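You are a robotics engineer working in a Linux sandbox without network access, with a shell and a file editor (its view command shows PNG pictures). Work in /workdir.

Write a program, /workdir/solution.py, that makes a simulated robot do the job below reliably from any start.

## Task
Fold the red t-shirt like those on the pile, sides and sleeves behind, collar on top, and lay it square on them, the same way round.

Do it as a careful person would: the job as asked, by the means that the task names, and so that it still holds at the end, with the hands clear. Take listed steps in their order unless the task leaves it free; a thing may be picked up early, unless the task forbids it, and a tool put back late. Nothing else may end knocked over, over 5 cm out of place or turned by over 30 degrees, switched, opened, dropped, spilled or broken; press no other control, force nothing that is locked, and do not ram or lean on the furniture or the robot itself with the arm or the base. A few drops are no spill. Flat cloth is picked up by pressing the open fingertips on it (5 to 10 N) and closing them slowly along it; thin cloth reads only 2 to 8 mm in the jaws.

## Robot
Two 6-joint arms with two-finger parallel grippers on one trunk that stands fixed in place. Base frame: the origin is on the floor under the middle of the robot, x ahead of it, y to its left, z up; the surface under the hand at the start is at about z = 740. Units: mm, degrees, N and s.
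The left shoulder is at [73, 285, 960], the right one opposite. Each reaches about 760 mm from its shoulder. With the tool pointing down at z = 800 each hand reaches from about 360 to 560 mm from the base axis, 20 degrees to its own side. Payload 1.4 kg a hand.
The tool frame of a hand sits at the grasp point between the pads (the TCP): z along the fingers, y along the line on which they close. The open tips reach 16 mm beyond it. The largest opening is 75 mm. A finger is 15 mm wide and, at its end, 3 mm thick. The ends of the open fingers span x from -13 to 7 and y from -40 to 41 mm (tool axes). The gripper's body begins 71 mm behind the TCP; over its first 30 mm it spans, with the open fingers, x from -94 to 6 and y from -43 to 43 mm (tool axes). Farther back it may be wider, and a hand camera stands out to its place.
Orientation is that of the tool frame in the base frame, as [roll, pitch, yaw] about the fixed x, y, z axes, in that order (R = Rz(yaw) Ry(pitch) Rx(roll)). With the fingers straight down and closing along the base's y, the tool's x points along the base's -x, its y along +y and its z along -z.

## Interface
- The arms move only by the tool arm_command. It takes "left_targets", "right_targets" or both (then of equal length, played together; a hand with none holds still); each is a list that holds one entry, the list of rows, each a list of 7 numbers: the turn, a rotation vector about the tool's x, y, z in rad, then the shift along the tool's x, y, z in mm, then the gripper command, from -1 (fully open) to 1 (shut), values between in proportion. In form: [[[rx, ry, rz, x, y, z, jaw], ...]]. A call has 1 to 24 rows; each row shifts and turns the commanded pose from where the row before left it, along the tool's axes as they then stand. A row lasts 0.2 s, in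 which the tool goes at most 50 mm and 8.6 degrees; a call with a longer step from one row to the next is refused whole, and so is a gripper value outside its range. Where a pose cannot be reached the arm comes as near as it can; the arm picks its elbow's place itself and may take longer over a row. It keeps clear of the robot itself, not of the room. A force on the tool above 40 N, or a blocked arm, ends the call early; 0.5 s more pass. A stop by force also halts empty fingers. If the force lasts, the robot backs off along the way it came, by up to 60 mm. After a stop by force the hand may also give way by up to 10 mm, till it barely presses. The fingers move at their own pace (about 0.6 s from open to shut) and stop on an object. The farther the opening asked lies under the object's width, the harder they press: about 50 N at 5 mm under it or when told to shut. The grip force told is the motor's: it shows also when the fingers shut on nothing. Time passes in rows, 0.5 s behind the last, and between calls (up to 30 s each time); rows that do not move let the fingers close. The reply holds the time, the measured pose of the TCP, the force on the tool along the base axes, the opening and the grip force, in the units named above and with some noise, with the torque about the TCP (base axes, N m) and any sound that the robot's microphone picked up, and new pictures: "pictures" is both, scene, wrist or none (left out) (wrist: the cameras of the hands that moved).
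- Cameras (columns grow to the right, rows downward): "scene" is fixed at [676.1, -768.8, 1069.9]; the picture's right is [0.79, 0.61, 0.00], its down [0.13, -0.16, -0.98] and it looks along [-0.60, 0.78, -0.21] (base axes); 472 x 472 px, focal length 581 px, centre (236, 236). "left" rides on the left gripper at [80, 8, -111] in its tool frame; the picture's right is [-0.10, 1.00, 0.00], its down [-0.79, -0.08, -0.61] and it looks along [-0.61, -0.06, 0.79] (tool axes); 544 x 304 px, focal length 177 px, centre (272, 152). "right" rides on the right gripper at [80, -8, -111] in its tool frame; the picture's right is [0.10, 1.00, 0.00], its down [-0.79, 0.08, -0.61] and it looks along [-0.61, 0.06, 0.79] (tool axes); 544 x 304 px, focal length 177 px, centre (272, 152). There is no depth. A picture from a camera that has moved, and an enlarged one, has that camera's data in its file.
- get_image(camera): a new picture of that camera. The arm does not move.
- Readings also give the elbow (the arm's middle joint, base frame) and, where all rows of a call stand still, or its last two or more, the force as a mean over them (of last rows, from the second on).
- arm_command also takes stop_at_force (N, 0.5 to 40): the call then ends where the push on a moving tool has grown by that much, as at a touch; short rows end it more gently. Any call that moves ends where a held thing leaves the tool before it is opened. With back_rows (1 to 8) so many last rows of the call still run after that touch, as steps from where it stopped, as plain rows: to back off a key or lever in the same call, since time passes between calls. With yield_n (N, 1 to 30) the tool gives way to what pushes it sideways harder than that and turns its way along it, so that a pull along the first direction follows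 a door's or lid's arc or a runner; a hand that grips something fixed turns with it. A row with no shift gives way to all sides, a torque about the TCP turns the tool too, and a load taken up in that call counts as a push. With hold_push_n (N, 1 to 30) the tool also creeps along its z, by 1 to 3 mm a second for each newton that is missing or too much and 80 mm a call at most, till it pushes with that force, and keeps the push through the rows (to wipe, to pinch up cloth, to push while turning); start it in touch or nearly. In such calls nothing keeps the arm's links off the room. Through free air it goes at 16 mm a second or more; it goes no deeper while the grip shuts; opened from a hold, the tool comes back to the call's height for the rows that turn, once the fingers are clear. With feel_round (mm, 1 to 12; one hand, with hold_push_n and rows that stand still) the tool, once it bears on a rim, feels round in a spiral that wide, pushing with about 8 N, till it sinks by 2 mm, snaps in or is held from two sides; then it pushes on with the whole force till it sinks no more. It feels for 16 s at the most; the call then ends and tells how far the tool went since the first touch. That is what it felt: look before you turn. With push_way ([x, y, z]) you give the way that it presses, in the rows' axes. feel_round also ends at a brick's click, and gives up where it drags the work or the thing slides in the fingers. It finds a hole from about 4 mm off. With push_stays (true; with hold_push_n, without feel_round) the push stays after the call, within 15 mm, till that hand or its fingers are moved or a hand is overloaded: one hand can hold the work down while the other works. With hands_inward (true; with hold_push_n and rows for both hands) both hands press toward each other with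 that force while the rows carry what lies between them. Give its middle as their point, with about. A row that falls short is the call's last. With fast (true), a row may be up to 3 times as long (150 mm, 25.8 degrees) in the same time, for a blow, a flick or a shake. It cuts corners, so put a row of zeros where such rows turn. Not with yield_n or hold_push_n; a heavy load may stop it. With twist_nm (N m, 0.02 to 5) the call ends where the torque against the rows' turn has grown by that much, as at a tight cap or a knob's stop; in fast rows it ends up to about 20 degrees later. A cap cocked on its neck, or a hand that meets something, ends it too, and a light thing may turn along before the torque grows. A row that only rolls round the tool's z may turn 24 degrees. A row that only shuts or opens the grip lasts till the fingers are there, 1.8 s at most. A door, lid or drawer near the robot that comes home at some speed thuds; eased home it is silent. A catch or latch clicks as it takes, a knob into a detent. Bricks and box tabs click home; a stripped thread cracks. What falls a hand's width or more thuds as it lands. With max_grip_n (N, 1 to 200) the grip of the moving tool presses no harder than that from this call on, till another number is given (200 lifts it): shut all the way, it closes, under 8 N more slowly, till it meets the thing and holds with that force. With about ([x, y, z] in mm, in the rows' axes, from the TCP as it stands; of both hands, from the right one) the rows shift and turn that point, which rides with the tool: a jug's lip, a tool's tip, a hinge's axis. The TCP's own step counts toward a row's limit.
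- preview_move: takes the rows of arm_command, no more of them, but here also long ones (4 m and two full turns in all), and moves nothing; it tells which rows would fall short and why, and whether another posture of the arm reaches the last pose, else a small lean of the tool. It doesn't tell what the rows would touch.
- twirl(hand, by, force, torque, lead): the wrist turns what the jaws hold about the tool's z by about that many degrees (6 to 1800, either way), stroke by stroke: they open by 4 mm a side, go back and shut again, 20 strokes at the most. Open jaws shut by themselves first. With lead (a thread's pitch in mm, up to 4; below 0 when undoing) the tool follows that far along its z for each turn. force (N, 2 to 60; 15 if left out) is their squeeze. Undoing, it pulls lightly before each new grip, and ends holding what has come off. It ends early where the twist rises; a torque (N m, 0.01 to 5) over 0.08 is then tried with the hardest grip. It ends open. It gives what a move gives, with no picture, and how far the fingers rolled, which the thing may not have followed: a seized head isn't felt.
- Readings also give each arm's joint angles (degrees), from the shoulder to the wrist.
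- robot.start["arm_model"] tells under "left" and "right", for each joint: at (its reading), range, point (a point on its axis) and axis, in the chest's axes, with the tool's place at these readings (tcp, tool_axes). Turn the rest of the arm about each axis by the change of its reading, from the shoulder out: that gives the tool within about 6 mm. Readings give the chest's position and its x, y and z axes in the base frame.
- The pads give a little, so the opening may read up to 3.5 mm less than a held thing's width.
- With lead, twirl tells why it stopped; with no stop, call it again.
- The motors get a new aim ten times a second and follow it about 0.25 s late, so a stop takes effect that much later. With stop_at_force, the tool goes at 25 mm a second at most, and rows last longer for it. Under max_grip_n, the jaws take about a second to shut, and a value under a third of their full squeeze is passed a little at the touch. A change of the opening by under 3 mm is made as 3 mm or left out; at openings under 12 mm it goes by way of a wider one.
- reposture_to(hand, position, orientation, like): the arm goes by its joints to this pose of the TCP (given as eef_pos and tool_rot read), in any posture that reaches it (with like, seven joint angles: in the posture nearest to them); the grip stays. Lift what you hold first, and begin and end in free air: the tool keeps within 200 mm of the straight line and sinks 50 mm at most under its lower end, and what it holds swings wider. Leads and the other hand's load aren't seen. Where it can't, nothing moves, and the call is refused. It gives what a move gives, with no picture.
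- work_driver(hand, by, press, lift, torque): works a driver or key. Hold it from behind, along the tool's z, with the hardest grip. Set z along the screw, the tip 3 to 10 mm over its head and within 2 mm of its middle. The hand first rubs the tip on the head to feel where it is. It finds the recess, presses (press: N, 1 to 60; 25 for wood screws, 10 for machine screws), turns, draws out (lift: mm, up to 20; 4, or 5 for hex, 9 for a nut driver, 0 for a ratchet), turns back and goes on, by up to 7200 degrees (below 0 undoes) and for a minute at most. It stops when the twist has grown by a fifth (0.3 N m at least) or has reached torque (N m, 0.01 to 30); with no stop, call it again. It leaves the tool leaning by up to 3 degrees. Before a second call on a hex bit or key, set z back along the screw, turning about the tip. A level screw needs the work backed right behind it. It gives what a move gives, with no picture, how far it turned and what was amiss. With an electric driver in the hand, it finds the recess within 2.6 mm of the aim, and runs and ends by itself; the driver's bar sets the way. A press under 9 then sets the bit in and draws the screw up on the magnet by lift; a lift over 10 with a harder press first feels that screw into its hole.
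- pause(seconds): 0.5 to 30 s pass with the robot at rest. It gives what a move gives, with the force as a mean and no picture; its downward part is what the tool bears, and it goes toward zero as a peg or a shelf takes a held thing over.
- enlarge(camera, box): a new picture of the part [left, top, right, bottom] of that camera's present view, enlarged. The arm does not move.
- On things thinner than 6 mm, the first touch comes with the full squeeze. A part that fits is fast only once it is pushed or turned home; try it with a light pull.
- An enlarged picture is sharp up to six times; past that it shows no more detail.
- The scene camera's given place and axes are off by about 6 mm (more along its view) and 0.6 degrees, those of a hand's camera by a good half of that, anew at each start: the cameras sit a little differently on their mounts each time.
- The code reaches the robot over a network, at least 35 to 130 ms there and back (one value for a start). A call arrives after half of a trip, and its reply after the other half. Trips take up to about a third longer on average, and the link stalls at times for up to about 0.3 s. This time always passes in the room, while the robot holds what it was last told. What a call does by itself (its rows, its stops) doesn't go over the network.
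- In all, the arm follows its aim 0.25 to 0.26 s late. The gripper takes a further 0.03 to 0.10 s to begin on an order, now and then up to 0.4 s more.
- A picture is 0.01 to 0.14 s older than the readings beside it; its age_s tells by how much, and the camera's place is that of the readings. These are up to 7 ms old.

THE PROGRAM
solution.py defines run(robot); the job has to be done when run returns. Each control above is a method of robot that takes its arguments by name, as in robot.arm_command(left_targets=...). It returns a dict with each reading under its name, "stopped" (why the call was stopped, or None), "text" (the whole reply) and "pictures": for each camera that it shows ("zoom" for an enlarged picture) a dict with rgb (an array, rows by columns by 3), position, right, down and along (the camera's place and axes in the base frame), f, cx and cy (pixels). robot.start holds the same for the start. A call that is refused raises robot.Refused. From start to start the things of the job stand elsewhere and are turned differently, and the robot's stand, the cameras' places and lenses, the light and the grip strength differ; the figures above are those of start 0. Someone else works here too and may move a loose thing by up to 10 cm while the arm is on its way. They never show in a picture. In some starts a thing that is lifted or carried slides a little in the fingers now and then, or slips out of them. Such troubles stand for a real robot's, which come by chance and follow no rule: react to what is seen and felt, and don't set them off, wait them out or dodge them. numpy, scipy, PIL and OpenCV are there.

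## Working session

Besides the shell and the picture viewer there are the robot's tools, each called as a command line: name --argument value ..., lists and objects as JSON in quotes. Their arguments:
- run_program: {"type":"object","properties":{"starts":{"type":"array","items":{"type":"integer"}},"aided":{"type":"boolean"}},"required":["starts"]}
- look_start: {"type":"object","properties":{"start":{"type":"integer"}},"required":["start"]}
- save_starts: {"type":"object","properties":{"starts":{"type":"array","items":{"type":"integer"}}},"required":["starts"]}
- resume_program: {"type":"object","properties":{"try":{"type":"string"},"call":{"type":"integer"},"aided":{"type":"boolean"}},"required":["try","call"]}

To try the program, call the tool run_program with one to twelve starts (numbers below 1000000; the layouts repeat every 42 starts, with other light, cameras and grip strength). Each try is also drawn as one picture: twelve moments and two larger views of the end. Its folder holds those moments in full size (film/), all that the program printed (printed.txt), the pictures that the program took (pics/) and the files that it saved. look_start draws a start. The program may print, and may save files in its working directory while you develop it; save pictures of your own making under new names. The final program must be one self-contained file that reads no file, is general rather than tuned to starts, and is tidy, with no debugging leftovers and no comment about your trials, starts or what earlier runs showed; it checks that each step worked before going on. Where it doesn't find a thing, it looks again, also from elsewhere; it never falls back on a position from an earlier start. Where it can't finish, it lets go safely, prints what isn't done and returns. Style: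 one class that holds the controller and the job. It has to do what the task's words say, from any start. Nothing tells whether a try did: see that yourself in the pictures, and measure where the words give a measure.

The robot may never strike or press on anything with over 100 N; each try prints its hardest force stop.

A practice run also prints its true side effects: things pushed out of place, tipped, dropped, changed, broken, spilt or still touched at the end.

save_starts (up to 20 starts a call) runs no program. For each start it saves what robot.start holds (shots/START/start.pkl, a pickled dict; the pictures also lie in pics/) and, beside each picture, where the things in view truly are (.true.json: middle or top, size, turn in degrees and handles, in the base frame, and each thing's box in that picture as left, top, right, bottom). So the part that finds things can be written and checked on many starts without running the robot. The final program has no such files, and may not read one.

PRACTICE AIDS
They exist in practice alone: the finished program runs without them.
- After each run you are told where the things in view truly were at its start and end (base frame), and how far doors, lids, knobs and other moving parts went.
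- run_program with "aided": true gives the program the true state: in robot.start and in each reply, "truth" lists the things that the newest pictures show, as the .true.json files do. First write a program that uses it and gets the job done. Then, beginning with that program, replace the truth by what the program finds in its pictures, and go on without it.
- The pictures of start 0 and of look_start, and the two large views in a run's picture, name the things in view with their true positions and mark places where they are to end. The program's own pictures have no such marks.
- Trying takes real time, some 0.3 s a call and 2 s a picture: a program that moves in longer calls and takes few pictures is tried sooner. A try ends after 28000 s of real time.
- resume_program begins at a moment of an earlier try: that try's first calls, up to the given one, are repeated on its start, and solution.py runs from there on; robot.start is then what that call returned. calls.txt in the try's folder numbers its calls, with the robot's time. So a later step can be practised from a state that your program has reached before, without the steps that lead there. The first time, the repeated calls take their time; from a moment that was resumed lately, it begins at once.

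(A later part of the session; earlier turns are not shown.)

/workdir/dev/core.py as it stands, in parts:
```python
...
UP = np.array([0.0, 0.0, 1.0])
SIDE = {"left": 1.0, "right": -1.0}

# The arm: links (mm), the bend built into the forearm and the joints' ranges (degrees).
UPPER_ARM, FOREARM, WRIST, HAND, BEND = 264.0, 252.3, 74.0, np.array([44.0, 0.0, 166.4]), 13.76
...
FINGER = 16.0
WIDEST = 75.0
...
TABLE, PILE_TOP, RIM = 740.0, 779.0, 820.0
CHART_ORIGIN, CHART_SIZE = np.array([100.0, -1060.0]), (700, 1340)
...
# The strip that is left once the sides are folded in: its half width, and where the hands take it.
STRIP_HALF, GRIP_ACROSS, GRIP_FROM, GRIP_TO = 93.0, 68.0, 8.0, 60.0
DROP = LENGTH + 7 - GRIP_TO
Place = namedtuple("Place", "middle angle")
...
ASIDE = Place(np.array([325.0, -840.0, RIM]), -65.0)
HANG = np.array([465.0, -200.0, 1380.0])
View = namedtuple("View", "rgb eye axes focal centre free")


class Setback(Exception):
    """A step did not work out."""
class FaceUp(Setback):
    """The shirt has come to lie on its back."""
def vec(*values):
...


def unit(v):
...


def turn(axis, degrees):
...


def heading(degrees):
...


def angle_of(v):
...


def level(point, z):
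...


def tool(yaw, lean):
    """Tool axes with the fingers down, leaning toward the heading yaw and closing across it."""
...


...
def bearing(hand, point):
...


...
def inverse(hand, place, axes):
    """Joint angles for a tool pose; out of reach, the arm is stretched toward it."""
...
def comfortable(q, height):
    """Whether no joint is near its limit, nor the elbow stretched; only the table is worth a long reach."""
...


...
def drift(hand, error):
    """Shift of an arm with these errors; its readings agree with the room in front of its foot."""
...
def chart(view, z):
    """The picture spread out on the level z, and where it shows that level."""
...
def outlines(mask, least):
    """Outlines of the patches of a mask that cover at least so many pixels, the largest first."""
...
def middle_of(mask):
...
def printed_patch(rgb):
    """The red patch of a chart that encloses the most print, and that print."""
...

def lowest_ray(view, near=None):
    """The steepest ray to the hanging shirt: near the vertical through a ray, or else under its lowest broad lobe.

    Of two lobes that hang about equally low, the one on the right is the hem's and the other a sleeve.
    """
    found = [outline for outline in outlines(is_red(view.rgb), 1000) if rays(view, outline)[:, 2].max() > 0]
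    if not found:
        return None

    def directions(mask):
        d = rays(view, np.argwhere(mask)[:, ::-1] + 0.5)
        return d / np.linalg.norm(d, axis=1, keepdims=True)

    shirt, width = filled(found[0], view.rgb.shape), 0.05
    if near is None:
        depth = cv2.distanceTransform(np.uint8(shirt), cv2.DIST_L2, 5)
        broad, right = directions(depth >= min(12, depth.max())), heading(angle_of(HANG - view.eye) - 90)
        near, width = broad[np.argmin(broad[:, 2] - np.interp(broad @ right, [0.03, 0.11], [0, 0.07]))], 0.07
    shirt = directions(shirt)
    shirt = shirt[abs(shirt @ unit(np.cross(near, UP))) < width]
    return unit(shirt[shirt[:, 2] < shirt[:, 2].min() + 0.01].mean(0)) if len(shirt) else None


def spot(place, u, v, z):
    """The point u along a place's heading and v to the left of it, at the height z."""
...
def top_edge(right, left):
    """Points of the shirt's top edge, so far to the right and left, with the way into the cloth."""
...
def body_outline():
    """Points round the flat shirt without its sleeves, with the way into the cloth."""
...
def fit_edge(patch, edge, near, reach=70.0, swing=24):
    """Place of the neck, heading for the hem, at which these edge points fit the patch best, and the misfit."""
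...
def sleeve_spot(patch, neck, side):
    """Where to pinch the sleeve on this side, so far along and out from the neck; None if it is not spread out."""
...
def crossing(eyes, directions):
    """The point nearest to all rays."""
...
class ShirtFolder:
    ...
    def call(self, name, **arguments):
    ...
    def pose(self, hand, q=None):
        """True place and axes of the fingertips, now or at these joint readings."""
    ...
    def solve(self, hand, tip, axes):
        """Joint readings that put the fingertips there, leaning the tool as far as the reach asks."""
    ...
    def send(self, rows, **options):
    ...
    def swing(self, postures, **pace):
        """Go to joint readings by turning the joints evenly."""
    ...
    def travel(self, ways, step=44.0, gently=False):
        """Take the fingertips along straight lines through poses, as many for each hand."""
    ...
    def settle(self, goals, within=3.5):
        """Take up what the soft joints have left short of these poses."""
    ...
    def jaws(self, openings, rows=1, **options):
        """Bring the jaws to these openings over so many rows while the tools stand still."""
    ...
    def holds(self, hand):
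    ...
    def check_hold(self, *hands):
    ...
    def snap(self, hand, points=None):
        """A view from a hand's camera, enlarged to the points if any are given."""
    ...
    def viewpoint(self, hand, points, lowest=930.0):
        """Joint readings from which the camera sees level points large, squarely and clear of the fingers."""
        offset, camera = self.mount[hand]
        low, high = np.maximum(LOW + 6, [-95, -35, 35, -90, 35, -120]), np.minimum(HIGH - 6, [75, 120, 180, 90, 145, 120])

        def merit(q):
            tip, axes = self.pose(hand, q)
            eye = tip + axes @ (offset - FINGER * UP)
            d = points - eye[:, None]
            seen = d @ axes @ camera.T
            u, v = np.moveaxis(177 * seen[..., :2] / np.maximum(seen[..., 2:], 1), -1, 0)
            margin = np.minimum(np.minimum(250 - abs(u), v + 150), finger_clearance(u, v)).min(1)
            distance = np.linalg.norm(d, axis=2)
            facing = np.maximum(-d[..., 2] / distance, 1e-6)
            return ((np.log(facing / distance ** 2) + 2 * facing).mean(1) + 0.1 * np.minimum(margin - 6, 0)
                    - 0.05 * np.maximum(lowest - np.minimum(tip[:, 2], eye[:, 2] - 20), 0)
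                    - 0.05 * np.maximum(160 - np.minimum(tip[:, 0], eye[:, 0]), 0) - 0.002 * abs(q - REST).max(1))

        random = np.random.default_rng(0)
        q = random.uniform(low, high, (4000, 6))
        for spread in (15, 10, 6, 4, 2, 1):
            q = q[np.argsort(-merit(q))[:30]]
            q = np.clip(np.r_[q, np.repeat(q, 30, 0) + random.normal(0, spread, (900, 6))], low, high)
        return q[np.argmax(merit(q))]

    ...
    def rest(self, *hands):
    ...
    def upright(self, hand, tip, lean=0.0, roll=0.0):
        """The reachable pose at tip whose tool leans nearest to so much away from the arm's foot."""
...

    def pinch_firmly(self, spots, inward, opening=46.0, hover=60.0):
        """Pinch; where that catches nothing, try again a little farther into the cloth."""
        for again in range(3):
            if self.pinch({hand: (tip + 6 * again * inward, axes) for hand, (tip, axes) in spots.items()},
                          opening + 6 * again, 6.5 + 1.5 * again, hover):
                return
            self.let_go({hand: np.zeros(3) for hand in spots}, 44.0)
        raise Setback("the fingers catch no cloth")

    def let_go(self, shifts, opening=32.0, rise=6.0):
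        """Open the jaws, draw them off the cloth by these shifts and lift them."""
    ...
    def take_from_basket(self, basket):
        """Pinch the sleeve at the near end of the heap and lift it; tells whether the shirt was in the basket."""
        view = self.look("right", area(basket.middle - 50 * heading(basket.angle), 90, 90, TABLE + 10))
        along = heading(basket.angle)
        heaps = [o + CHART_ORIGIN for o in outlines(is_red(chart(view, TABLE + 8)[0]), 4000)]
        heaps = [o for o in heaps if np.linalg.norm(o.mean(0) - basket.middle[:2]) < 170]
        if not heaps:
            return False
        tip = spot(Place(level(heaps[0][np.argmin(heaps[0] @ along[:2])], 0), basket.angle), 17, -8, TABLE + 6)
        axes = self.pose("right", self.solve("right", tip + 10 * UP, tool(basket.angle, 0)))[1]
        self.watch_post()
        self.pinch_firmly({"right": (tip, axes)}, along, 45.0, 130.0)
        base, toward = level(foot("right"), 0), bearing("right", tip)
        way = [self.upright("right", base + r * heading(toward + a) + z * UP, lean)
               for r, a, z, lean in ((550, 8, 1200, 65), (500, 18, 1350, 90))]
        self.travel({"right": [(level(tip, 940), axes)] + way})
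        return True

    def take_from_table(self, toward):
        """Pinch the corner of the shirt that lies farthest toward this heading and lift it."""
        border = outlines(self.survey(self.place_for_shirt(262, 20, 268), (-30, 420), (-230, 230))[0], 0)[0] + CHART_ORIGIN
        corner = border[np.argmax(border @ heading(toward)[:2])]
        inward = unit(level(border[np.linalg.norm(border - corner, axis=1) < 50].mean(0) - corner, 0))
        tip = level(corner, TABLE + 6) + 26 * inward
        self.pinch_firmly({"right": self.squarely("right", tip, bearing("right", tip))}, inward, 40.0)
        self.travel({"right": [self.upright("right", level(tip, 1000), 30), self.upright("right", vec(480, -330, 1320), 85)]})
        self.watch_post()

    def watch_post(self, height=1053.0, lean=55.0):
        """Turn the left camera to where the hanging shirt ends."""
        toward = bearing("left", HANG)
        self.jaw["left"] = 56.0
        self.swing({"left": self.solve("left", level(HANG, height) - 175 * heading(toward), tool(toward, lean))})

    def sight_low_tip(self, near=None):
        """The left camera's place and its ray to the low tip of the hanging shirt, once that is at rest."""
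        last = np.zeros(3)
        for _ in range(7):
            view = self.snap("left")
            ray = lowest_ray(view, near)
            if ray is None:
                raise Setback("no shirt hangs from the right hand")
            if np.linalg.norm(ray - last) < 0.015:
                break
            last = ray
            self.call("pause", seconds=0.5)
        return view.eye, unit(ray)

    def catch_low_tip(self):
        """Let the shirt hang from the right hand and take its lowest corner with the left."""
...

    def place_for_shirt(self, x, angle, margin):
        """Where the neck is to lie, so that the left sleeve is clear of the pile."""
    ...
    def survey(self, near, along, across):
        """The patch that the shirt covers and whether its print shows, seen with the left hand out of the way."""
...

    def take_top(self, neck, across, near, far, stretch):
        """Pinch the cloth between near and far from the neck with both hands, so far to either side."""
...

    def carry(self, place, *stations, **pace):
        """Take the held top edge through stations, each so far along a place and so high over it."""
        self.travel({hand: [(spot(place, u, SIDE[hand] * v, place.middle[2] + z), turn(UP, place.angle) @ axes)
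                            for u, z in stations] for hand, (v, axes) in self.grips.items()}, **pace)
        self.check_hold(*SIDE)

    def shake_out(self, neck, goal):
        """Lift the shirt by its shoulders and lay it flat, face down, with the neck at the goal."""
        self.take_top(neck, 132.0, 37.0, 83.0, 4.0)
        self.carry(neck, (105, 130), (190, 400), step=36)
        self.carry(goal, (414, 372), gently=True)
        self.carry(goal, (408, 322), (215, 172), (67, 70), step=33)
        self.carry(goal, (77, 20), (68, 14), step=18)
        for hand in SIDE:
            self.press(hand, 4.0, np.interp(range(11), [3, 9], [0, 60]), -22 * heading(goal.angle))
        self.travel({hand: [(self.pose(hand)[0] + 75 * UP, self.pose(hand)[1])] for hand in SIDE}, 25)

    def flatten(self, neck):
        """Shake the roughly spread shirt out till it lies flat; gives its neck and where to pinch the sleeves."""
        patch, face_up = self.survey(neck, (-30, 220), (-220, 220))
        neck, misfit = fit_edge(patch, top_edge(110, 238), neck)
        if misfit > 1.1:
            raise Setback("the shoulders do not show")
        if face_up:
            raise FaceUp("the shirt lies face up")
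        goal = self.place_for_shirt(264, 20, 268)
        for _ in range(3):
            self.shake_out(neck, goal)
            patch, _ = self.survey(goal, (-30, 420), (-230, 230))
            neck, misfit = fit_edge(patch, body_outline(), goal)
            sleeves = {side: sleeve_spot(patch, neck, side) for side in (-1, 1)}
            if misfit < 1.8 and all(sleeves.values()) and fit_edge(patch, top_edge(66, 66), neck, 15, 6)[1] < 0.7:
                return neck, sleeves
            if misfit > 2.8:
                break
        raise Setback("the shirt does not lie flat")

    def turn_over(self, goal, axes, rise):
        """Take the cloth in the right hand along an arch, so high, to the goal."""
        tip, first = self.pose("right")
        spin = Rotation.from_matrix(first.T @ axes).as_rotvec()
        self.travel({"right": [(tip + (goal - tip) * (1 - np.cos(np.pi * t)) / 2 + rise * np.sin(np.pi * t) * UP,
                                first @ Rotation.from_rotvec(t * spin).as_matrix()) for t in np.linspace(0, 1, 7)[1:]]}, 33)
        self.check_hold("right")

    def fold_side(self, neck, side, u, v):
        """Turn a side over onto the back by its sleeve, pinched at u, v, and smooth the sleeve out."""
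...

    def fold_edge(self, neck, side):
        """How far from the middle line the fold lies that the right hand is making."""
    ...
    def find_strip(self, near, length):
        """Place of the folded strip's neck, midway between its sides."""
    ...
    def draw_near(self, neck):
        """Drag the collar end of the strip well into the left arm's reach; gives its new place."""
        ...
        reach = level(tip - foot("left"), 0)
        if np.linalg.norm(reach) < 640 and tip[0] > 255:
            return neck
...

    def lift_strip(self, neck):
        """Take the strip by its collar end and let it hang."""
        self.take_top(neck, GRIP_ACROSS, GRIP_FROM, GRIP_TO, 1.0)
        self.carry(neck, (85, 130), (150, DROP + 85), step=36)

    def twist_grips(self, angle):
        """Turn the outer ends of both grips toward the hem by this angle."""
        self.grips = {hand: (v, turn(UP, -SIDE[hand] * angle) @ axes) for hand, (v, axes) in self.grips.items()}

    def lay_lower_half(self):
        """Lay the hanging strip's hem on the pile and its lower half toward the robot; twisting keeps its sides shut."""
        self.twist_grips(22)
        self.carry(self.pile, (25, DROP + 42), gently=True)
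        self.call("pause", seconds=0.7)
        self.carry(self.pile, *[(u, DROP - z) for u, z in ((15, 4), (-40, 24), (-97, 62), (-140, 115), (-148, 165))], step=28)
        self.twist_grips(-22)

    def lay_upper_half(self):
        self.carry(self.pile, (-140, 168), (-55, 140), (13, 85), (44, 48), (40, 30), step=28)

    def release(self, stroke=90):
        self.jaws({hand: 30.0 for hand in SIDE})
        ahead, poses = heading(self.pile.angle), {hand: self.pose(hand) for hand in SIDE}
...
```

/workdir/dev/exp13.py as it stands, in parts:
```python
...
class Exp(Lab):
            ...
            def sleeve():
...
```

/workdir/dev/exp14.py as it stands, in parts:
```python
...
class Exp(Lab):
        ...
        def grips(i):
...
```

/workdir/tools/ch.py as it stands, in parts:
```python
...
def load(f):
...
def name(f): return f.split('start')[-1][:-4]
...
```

```bash
cd /workdir; cp dev/core.py dev/core24.py; cp dev/lab.py dev/lab24.py; cat > /tmp/ed.py <<'E'
import re
p='/workdir/dev/core.py'; s=open(p).read()
def rep(a,b):
    global s
    assert s.count(a)==1,(s.count(a),a); s=s.replace(a,b)
def method(name,new,cls=True):
    global s
    ind='    ' if cls else ''
    m=re.search(r'^%sdef %s\(.*?(?=^%s(def |# ----)|^def |^class )'%(ind,name,ind),s,re.S|re.M); assert m,name
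    s=s[:m.start()]+(new.strip('\n')+('\n\n' if cls else '\n\n\n') if new else '')+s[m.end():]
rep('SIDE = {"left": 1.0, "right": -1.0}\n','SIDE = {"left": 1.0, "right": -1.0}\nOTHER = {"left": "right", "right": "left"}\n')
rep('93.0, 68.0, 8.0, 60.0','96.0, 66.0, 8.0, 60.0')
rep('HANG = np.array([465.0, -200.0, 1380.0])\n','HANG = {hand: np.array([465.0, 200.0 * side, 1380.0]) for hand, side in SIDE.items()}\n')
rep('View = namedtuple("View", "rgb eye axes focal centre free")\n','View = namedtuple("View", "rgb eye axes focal centre free")\n# A grip on the top edge: how far out it is, how far its outer end is turned to the hem, how the tool leans.\nGrip = namedtuple("Grip", "across twist lean")\n')
rep('def lowest_ray(view, near=None):','def lowest_ray(view, favoured, near=None):')
rep('    Of two lobes that hang about equally low, the one on the right is the hem\'s and the other a sleeve.\n','    Of two lobes that hang about equally low, it takes the one that lies in the favoured direction.\n')
rep('''        broad, right = directions(depth >= min(12, depth.max())), heading(angle_of(HANG - view.eye) - 90)
        near, width = broad[np.argmin(broad[:, 2] - np.interp(broad @ right, [0.03, 0.11], [0, 0.07]))], 0.07
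''','''        broad = directions(depth >= min(12, depth.max()))
        near, width = broad[np.argmin(broad[:, 2] - np.interp(broad @ favoured, [0.03, 0.11], [0, 0.07]))], 0.07
''')
method('squarely','''
    def least_lean(self, hand, tip, yaw, lean):
        """How far, from this lean up, the tool has to lean toward yaw to press on the table at tip."""
        for lean in range(lean, 46):
            axes = tool(yaw, lean)
            pressed = tip - drift(hand, self.error[hand]) - 22 * UP - (FINGER - 4) * axes[:, 2]
            if comfortable(inverse(hand, pressed, axes) - self.error[hand][:6], TABLE):
                return lean
        raise Setback(f"the {hand} hand cannot pinch at {tip.round()}")

    def squarely(self, hand, tip, yaw, lean=0):
        """The pose at tip with level fingertips that close across yaw."""
        return tip, tool(yaw, self.least_lean(hand, tip, yaw, lean))

    def strokes(self, hand, steps, openings):
        """Rows that shift a hand by these steps, in the room's axes, with the jaws at these openings."""
        self.jaw[hand] = openings[-1]
        return np.c_[0 * steps, steps @ self.pose(hand)[1], 1 - 2 * openings / WIDEST].tolist()

    def approach(self, spots, opening, hover):
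        """Bring the open fingertips from so high above to just over these poses, the right hand first."""
        for hand, (tip, axes) in sorted(spots.items(), reverse=True):
            self.jaw[hand] = opening
            self.swing({hand: self.solve(hand, tip + hover * UP, axes)})
        near = {hand: (tip + 12 * UP, axes) for hand, (tip, axes) in spots.items()}
        self.travel({hand: [pose] for hand, pose in near.items()})
        self.settle(near)
''')
method('pinch','')
method('press','''
    def press(self, hand, push, rows, slant):
        """Go through rows with the fingertips pressed down; gives the way of the push.

        The soft wrist would skid if the push did not slant back toward the arm.
        """
        tip, axes = self.pose(hand)
        way = unit(-UP - slant * level(axes[:, 2], 0) - 0.1 * heading(bearing(hand, tip)))
        for rows in (rows, [[0.0] * 6 + rows[-1][6:]] * 3):
            if not self.call("arm_command", hold_push_n=float(-push * way[2]), push_way=(way @ axes).tolist(),
                             **{hand + "_targets": [rows]})["stopped"]:
                break
        return way
''')
method('pinch_firmly','''
    def pinch(self, spots, inward, opening=46.0, hover=60.0, follow=0.0):
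        """Press the open fingertips on cloth at these poses and shut them, going inward by follow as they shut.

        Where that catches nothing, they try again a little farther in.
        """
        for again in range(3):
            self.approach({hand: (tip + 6 * again * inward, axes) for hand, (tip, axes) in spots.items()},
                          opening + 6 * again, hover)
            shut, ways = np.interp(range(12), [4, 10], [0, 1]), {}
            for hand, (_, axes) in spots.items():
                rows = self.strokes(hand, np.outer(np.diff(shut, prepend=0), follow * inward), (1 - shut) * self.jaw[hand])
                ways[hand] = self.press(hand, 6.5 + 1.5 * again, rows, 1.2 + 0.4 * axes[2, 2])
            self.travel({hand: [(self.pose(hand)[0] - 22 * way + 12 * UP, self.pose(hand)[1])] for hand, way in ways.items()})
            if all(map(self.holds, spots)):
                return
            self.let_go({hand: np.zeros(3) for hand in spots}, 44.0)
        raise Setback("the fingers catch no cloth")
''')
s=s.replace('pinch_firmly','pinch')
rep('        self.watch_post()\n        self.pinch({"right": (tip, axes)}, along','        self.watch_post("left")\n        self.pinch({"right": (tip, axes)}, along')
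method('take_from_table','''
    def take_from_table(self, toward):
        """Pinch the corner that lies farthest toward this heading and lift it; tells whether the shirt lay there."""
        try:
            patch, _ = self.survey(self.place_for_shirt(262, 20, 268), (-30, 420), (-230, 230))
        except Setback:
            return False
        border = outlines(patch, 0)[0] + CHART_ORIGIN
        corner = border[np.argmax(border @ heading(toward)[:2])]
        inward = unit(level(border[np.linalg.norm(border - corner, axis=1) < 50].mean(0) - corner, 0))
        self.take_up(level(corner, TABLE + 6) + 26 * inward, inward)
        return True

    def take_from_pile(self):
        """Pinch the collar of the badly folded shirt and lift it off the pile."""
        self.rest("left")
        self.take_up(spot(self.pile, 88, -30, PILE_TOP + 22), -heading(self.pile.angle))

    def take_up(self, tip, inward):
        self.pinch({"right": self.squarely("right", tip, bearing("right", tip))}, inward, 40.0)
        self.travel({"right": [self.upright("right", level(tip, 1100), 30), self.upright("right", vec(480, -260, 1340), 85)]})
        self.watch_post("left")
''')
method('watch_post','''
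    def watch_post(self, hand, height=1053.0, lean=55.0):
        """Turn a hand's camera to where the shirt ends that hangs from the other."""
        hang = HANG[OTHER[hand]]
        toward = bearing(hand, hang)
        self.jaw[hand] = 56.0
        self.swing({hand: self.solve(hand, level(hang, height) - 175 * heading(toward), tool(toward, lean))})
''')
method('sight_low_tip','''
    def sight_low_tip(self, hand, near=None):
        """A camera's place and its ray to the low tip of the hanging shirt, once that is at rest.

        Hung up by its right sleeve, the shirt shows the left camera its hem to the right of the other sleeve.
        """
        last = np.zeros(3)
        for _ in range(7):
            view = self.snap(hand)
            ray = lowest_ray(view, (hand == "left") * heading(angle_of(HANG["right"] - view.eye) - 90), near)
            if ray is None:
                raise Setback("no shirt hangs from the hand")
            if np.linalg.norm(ray - last) < 0.015:
                break
            last = ray
            self.call("pause", seconds=0.5)
        return view.eye, unit(ray)
''')
method('catch_low_tip','''
    def catch_low_tip(self, hand):
        """Let the shirt hang from the other hand and take its lowest corner with this one."""
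        holder = OTHER[hand]
        self.swing({holder: self.solve(holder, HANG[holder], tool(15 * SIDE[hand], 90))}, gently=True)
        for _ in range(3):
            above = self.sight_low_tip(hand)
            self.watch_post(hand, 1020.0, 85.0)
            tip = crossing(*zip(above, self.sight_low_tip(hand, above[1])))
            if np.linalg.norm(tip - level(HANG[holder], 980)) < 170:
                axes = tool(bearing(hand, tip), 90)
                self.travel({hand: [(tip + ahead * axes[:, 2] + up * UP, axes) for ahead, up in ((-95, -10), (-30, -20))]})
                self.travel({hand: [(tip + 22 * axes[:, 2] + 13 * UP, axes)]})
                self.jaws({hand: 0.0})
                if self.holds(hand):
                    return
            self.watch_post(hand)
        raise Setback(f"the {hand} hand does not catch the hanging shirt")

    def change_to_sleeve(self):
        """Hang the shirt up by the hem in the left hand; the lowest corner, for the right hand, is then a sleeve."""
        span = np.linalg.norm(self.pose("left")[0] - self.pose("right")[0])
        places = {"left": (vec(450, 60, 1200), HANG["left"]),
                  "right": (vec(450, 80 - span, 1200), HANG["left"] + 0.9 * span * unit([0, -1, -3]))}
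        self.travel({hand: [self.upright(hand, place, 85) for place in places[hand]] for hand in SIDE})
        self.jaws({"right": 56.0})
        tip, axes = self.pose("right")
        self.travel({"right": [(tip - 110 * axes[:, 2], axes)]})
        self.watch_post("right")
        self.catch_low_tip("right")
''')
method('take_top','''
    def take_top(self, neck, across, near, far, swerve):
        """Pinch the cloth between near and far from the neck with both hands, so far to either side.

        The left hand, at the end of its reach, turns by no more than swerve to mirror the right.
        """
        spots = {}
        for hand, lean in (("left", 38), ("right", -14)):
            tip = spot(neck, (near + far) / 2, SIDE[hand] * across, TABLE + 10 + 2 * SIDE[hand])
            twist = min(25, neck.angle - 90 - bearing(hand, tip) + swerve) if hand == "left" else 25
            yaw = neck.angle - 90 - SIDE[hand] * twist
            self.grips[hand] = Grip(across, twist, self.least_lean(hand, tip, yaw, lean))
            spots[hand] = tip, tool(yaw, self.grips[hand].lean)
        self.pinch(spots, heading(neck.angle), far - near)

    def change_grips(self, *hands, **changes):
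        self.grips.update({hand: self.grips[hand]._replace(**changes) for hand in hands})
''')
method('carry','''
    def carry(self, place, *stations, **pace):
        """Take the held top edge through stations, each so far along a place and so high over it."""
        self.travel({hand: [(spot(place, u, SIDE[hand] * grip.across, place.middle[2] + z),
                             tool(place.angle - 90 - SIDE[hand] * grip.twist, grip.lean)) for u, z in stations]
                     for hand, grip in self.grips.items()}, **pace)
        self.check_hold(*SIDE)
''')
method('shake_out','''
    def shake_out(self, neck, goal):
        """Lift the shirt by its shoulders and lay it down on its face, with the neck at the goal."""
        self.take_top(neck, 132.0, 37.0, 83.0, 0.0)
        self.change_grips(*SIDE, across=136.0)
        self.change_grips("left", lean=20)
        self.carry(neck, (105, 130), (190, 400), step=36)
        self.carry(goal, (414, 372), gently=True)
        self.carry(goal, (408, 322), (215, 172), (67, 70), step=33)
        self.carry(goal, (77, 20), (68, 14), step=18)
        rows = {}
        for hand, side in SIDE.items():
            down, back = (TABLE - 3 + 4 * side - self.pose(hand)[0][2]) * UP, -22 * heading(goal.angle)
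            steps = np.array([down / 3] * 3 + [0 * down] + [back / 6] * 6)
            rows[hand] = self.strokes(hand, steps, np.interp(range(10), [3, 9], [0, 60]))
        self.send(rows)
        self.travel({hand: [(self.pose(hand)[0] + 80 * UP, self.pose(hand)[1])] for hand in SIDE}, 25)

    def smooth(self, neck):
        """Stroke the hem away from the collar, which draws the body smooth; gives where the neck should then lie."""
        tip, shift = spot(neck, 365, 0, TABLE + 6), 62 * heading(neck.angle - 22)
        axes = self.squarely("right", tip + shift, bearing("right", tip))[1]
        self.approach({"right": (tip, axes)}, 70.0, 60.0)
        steps = np.outer([0] * 5 + [1] * 8 + [0], shift / 8)
        self.press("right", 5.0, self.strokes("right", steps, np.full(len(steps), 70.0)), 0.3)
        self.travel({"right": [(self.pose("right")[0] + 70 * UP - 20 * level(axes[:, 2], 0), axes)]}, 25)
        return Place(spot(neck, 10, 20, TABLE), neck.angle - 5)

    def find_shirt(self, near, edge, length, tolerance):
        """The patch of the shirt that lies on its face, and the place of its neck by the fit of these edge points."""
        patch, face_up = self.survey(near, (-30, length), (-230, 230))
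        neck, misfit = fit_edge(patch, edge, near)
        if misfit > tolerance:
            raise Setback("the shirt does not lie as it should")
        if face_up:
            raise FaceUp("the shirt lies face up")
        return patch, neck, misfit
''')
method('flatten','''
    def flatten(self, near):
        """Shake the roughly spread shirt out till it lies flat; gives its patch and its neck."""
        _, neck, _ = self.find_shirt(near, top_edge(110, 238), 220, 1.1)
        goal = self.place_for_shirt(256, 20, 276)
        for _ in range(3):
            self.shake_out(neck, goal)
            _, neck, _ = self.find_shirt(goal, body_outline(), 420, 3.0)
            patch, neck, misfit = self.find_shirt(self.smooth(neck), body_outline(), 420, 3.0)
            collar = fit_edge(patch, top_edge(66, 66), neck, 15, 6)[1]
            if misfit < 1.4 and collar < 0.4 and all(sleeve_spot(patch, neck, side) for side in (-1, 1)):
                return patch, neck
        raise Setback("the shirt does not lie flat")
''')
method('fold_side','''
    def fold_side(self, patch, neck, side):
        """Turn a side over onto the back by its sleeve, and smooth the sleeve out."""
        place = sleeve_spot(patch, neck, side)
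        if place is None:
            raise Setback("a sleeve is not spread out")
        (u, v), inward = place, -side * heading(neck.angle + 90)
        self.pinch({"right": self.squarely("right", spot(neck, u, side * v, TABLE + 6), neck.angle)}, inward, follow=20.0)
        root = v - 23
        goal = spot(neck, u - 8, side * (2 * STRIP_HALF - root + 18), TABLE + 23 + 3 * side)
        self.turn_over(goal, tool(neck.angle, 0), 0.7 * (root - STRIP_HALF))
        short = np.clip(2 * (self.fold_edge(neck, side) - STRIP_HALF - 4), 0, 50)
        self.travel({"right": [(goal + short * inward, tool(neck.angle, 0))]}, 25)
        self.let_go({"right": 55 * inward}, 32.0, 1.0)

    def fold_sides(self, patch, neck):
        """Fold both sides in; gives the neck of the strip that is left, where both hands reach it."""
        self.fold_side(patch, neck, -1)
        patch, neck, _ = self.find_shirt(neck, top_edge(66, 125), 260, 1.2)
        self.fold_side(patch, neck, 1)
        return self.draw_near(self.find_strip(neck, 420))
''')
rep('if np.linalg.norm(reach) < 640 and tip[0] > 255:','if np.linalg.norm(reach) < 630 and tip[0] > 255:')
method('lift_strip','''
    def lift_strip(self, neck):
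        """Take the strip by its collar end and let it hang."""
        self.take_top(neck, GRIP_ACROSS, GRIP_FROM, GRIP_TO, 35.0)
        self.change_grips(*SIDE, across=GRIP_ACROSS + 1, twist=25)
        self.change_grips("left", lean=32)
        self.carry(neck, (85, 130), (150, DROP + 85), step=36)
''')
method('twist_grips','')
method('lay_lower_half','''
    def lay_lower_half(self):
        """Lay the hanging strip's hem on the pile and its lower half toward the robot; twisting keeps its sides shut."""
        self.change_grips(*SIDE, twist=47)
        self.carry(self.pile, (25, DROP + 42), gently=True)
        self.call("pause", seconds=0.7)
        self.carry(self.pile, *[(u, DROP - z) for u, z in ((15, 4), (-40, 24), (-97, 62), (-140, 115), (-148, 165))], step=28)
''')
method('lay_upper_half','''
    def lay_upper_half(self):
        self.change_grips(*SIDE, twist=25)
        self.carry(self.pile, (-140, 168), (-55, 140), (13, 85), (44, 48), (40, 30), step=28)
''')
method('release','''
    def release(self):
        """Open the jaws and stroke the collar flat as they leave."""
        self.jaws({hand: 30.0 for hand in SIDE})
        ahead, poses = heading(self.pile.angle), {hand: self.pose(hand) for hand in SIDE}
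        self.travel({hand: [(tip + 90 * ahead - 4 * UP, axes), (tip + 115 * ahead - 100 * axes[:, 2], axes)]
                     for hand, (tip, axes) in poses.items()}, 25)
''')
method('pat','')
open(p,'w').write(s)
E
python3 /tmp/ed.py && python3 -c "
import sys; sys.path.insert(0,'dev'); import core"; grep -n "HANG\|watch_post\|catch_low_tip" dev/core.py
```

```text
47:HANG = {hand: np.array([465.0, 200.0 * side, 1380.0]) for hand, side in SIDE.items()}
756:        self.watch_post("left")
784:        self.watch_post("left")
786:    def watch_post(self, hand, height=1053.0, lean=55.0):
788:        hang = HANG[OTHER[hand]]
801:            ray = lowest_ray(view, (hand == "left") * heading(angle_of(HANG["right"] - view.eye) - 90), near)
810:    def catch_low_tip(self, hand):
813:        self.swing({holder: self.solve(holder, HANG[holder], tool(15 * SIDE[hand], 90))}, gently=True)
816:            self.watch_post(hand, 1020.0, 85.0)
818:            if np.linalg.norm(tip - level(HANG[holder], 980)) < 170:
825:            self.watch_post(hand)
831:        places = {"left": (vec(450, 60, 1200), HANG["left"]),
832:                  "right": (vec(450, 80 - span, 1200), HANG["left"] + 0.9 * span * unit([0, -1, -3]))}
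837:        self.watch_post("right")
838:        self.catch_low_tip("right")
1070:                self.catch_low_tip()
```

```bash
cd /workdir; cat > tools/fin.py <<'E'
"""final-check measures on the end views"""
import sys,glob; sys.path[:0]=['/workdir/dev','/workdir/tools']
from ch import *
for f in sorted(sum((glob.glob(f'runs/{b}_*/*_end.pkl') for b in sys.argv[1:]),[])):
    d=load(f); P=Place(*d['pile']); R=turn(UP,P.angle)[:2,:2]; T=d['things']['shirt']; loc=lambda p:(np.asarray(p)[...,:2]-P.middle[:2])@R
    fo=printed_patch(chart(d['view'],PILE_TOP+18)[0]); top=printed_patch(chart(d['view'],PILE_TOP+36)[0])
    if not fo: print(name(f),'none'); continue
    b=loc(outlines(fo[0],0)[0]+CHART_ORIGIN); m=loc(middle_of(top[1]>.5)); w=loc(np.argwhere(top[1]>.5)[:,::-1]+CHART_ORIGIN)
    c=loc(np.array(T['corners'])+d['off']); n=loc(np.array(T['neck'])+d['off'])
    print(f[5:8],name(f),'sil u',b[:,0].min().round(),b[:,0].max().round(),'v',b[:,1].min().round(),b[:,1].max().round(),'print',m.round(),w.std(0).round(1),'| true u',c[:,0].min().round(),c[:,0].max().round(),'v',c[:,1].min().round(),c[:,1].max().round(),'neck',n.round(),'size',T.get('size'),'eye',loc(d['view'].eye).round(),int(d['view'].eye[2]))
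E
python3 -W ignore tools/fin.py 022 024; python3 - <<'E'
import pickle,glob
d=pickle.load(open(glob.glob('/workdir/runs/024_start219/*_end.pkl')[0],'rb')); print(d['things'])
E
```

```text
022 157/33_end sil u -115.0 233.0 v -164.0 87.0 print [-55.   2.] [23.6 23.2] | true u -28.0 126.0 v -119.0 82.0 neck [53. 15.] size None eye [-74.  29.] 1235
022 157/35_end sil u -115.0 228.0 v -156.0 165.0 print [-61.  -2.] [20.3 22.4] | true u -112.0 113.0 v -24.0 188.0 neck [37. 40.] size None eye [-80.  26.] 1237
022 158/33_end sil u -109.0 140.0 v -98.0 102.0 print [-30.   3.] [29.6 23.9] | true u -71.0 138.0 v -79.0 96.0 neck [108.  20.] size None eye [-33.  -1.] 1262
022 158/35_end sil u -109.0 140.0 v -99.0 102.0 print [-30.   3.] [29.4 23.4] | true u -72.0 138.0 v -78.0 96.0 neck [109.  19.] size None eye [-29.  -2.] 1262
022 159/33_end sil u -112.0 143.0 v -117.0 98.0 print [-5. -1.] [25.3 24.1] | true u -74.0 137.0 v -133.0 97.0 neck [125.   6.] size None eye [-7. 90.] 1246
022 159/35_end sil u -112.0 143.0 v -117.0 97.0 print [-6. -2.] [25.3 23.9] | true u -74.0 137.0 v -133.0 97.0 neck [125.   6.] size None eye [-9. 90.] 1244
022 163/39_end sil u -111.0 125.0 v -124.0 98.0 print [-31.   2.] [28.1 23.5] | true u -67.0 108.0 v -129.0 92.0 neck [113.   6.] size None eye [-12.  13.] 1251
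022 163/41_end sil u -111.0 125.0 v -124.0 97.0 print [-32.   2.] [28.2 23.4] | true u -70.0 108.0 v -129.0 92.0 neck [113.   6.] size None eye [-12.  17.] 1254
022 164/35_end sil u -103.0 136.0 v -118.0 106.0 print [-36.   5.] [25.9 24.5] | true u -74.0 120.0 v -128.0 112.0 neck [91. 19.] size None eye [124.  87.] 1219
022 164/37_end sil u -104.0 135.0 v -119.0 105.0 print [-36.   5.] [25.4 24.3] | true u -76.0 120.0 v -128.0 112.0 neck [90. 18.] size None eye [124.  89.] 1221
022 165/39_end sil u -113.0 135.0 v -117.0 97.0 print [-32.   9.] [31.  21.7] | true u -70.0 137.0 v -103.0 90.0 neck [111.  10.] size None eye [-66. 119.] 1242
022 165/41_end sil u -113.0 134.0 v -117.0 97.0 print [-33.   8.] [30.6 21. ] | true u -70.0 137.0 v -103.0 90.0 neck [111.  10.] size None eye [-66. 120.] 1242
022 166/34_end sil u -112.0 136.0 v -122.0 112.0 print [-23.   1.] [33.6 23.9] | true u -63.0 126.0 v -118.0 122.0 neck [121.   7.] size None eye [-29. -22.] 1255
022 166/36_end sil u -112.0 136.0 v -123.0 112.0 print [-23.   1.] [33.5 23.6] | true u -65.0 126.0 v -118.0 122.0 neck [121.   7.] size None eye [-28. -20.] 1258
022 167/38_end sil u -111.0 148.0 v -98.0 102.0 print [25. 14.] [26.1 20.9] | true u -40.0 165.0 v -78.0 100.0 neck [135. -24.] size None eye [-28. -54.] 1255
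022 167/40_end sil u -111.0 148.0 v -99.0 101.0 print [21. 12.] [25.3 21.5] | true u -43.0 164.0 v -78.0 100.0 neck [135. -24.] size None eye [-31. -49.] 1256
022 168/35_end sil u -109.0 131.0 v -110.0 90.0 print [-12.  -2.] [25.5 24.8] | true u -78.0 127.0 v -103.0 87.0 neck [104.   2.] size None eye [19. 56.] 1240
022 168/37_end sil u -109.0 139.0 v -110.0 90.0 print [-12.  -2.] [25.3 24.6] | true u -78.0 134.0 v -102.0 87.0 neck [124.   3.] size None eye [14. 54.] 1249
024 182/38_end sil u -135.0 108.0 v -103.0 151.0 print [-29. -17.] [23.4 23.6] | true u -125.0 106.0 v -88.0 141.0 neck [82.  9.] size None eye [ -6. 151.] 1263
024 183/38_end sil u -128.0 129.0 v -87.0 105.0 print [-22.   5.] [24.4 23.5] | true u -118.0 115.0 v -70.0 106.0 neck [110.   1.] size None eye [28. 56.] 1260
024 184/36_end sil u -114.0 119.0 v -107.0 125.0 print [-17.  25.] [26.  25.6] | true u -108.0 114.0 v -81.0 128.0 neck [118.  38.] size None eye [-21. 154.] 1244
024 189/36_end sil u -123.0 115.0 v -128.0 94.0 print [-35.  -7.] [25.2 24.5] | true u -110.0 107.0 v -117.0 96.0 neck [95.  9.] size None eye [-77.  -7.] 1244
024 190/37_end sil u -122.0 136.0 v -105.0 97.0 print [-6.  7.] [25.  23.9] | true u -105.0 125.0 v -98.0 98.0 neck [117.  30.] size None eye [125. 123.] 1211
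024 198/41_end sil u -122.0 127.0 v -102.0 90.0 print [-22.  -6.] [25.1 24.5] | true u -115.0 114.0 v -93.0 79.0 neck [108.   4.] size None eye [69. 20.] 1256
024 215/40_end sil u -124.0 130.0 v -114.0 110.0 print [-14.   6.] [24.2 22.3] | true u -113.0 124.0 v -91.0 109.0 neck [122.   4.] size None eye [-59. -24.] 1250
024 218/36_end sil u -119.0 129.0 v -96.0 112.0 print [-22.  -2.] [25.1 24.8] | true u -105.0 122.0 v -84.0 89.0 neck [119.   7.] size None eye [-33.  39.] 1251
024 219/37_end sil u -122.0 126.0 v -120.0 97.0 print [-27.   2.] [25.1 24.8] | true u -118.0 112.0 v -96.0 92.0 neck [108.  13.] size None eye [-56. -60.] 1258
024 221/37_end sil u -126.0 117.0 v -113.0 123.0 print [-25. -19.] [24.7 23.1] | true u -111.0 111.0 v -107.0 80.0 neck [95. 12.] size None eye [-22. 117.] 1253
{'shirt': {'name': 'red t-shirt', 'centre': [342.0, -34.0, 794.0], 'corners': [[229.0, -124.0, 795.0], [446.0, -127.0, 791.0], [466.0, 49.0, 800.0], [254.0, 63.0, 790.0]], 'top_z': 819.0, 'own_corners': [[408.0, -38.0, 794.0], [399.0, -133.0, 783.0], [366.0, -42.0, 794.0], [372.0, 55.0, 790.0]], 'lies_open': 0.31, 'neck': [459.0, -24.0, 787.0]}, 'pile': {'name': 'folded red t-shirt', 'centre': [349.0, -31.0, 771.0], 'size': [189.0, 229.0, 21.0], 'yaw': -92.0, 'tilt': 0, 'foot_top_z': [761.0, 782.0]}, 'low': {'name': 'folded red t-shirt', 'centre': [359.0, -30.0, 750.0], 'size': [189.0, 229.0, 21.0], 'yaw': -95.0, 'tilt': 0, 'foot_top_z': [738.0, 762.0]}, 'basket': {'name': 'shirt basket', 'centre': [320.0, -840.0, 780.0], 'size': [300.0, 230.0, 80.0], 'yaw': 115.0, 'tilt': 0, 'foot_top_z': [740.0, 820.0]}}
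```

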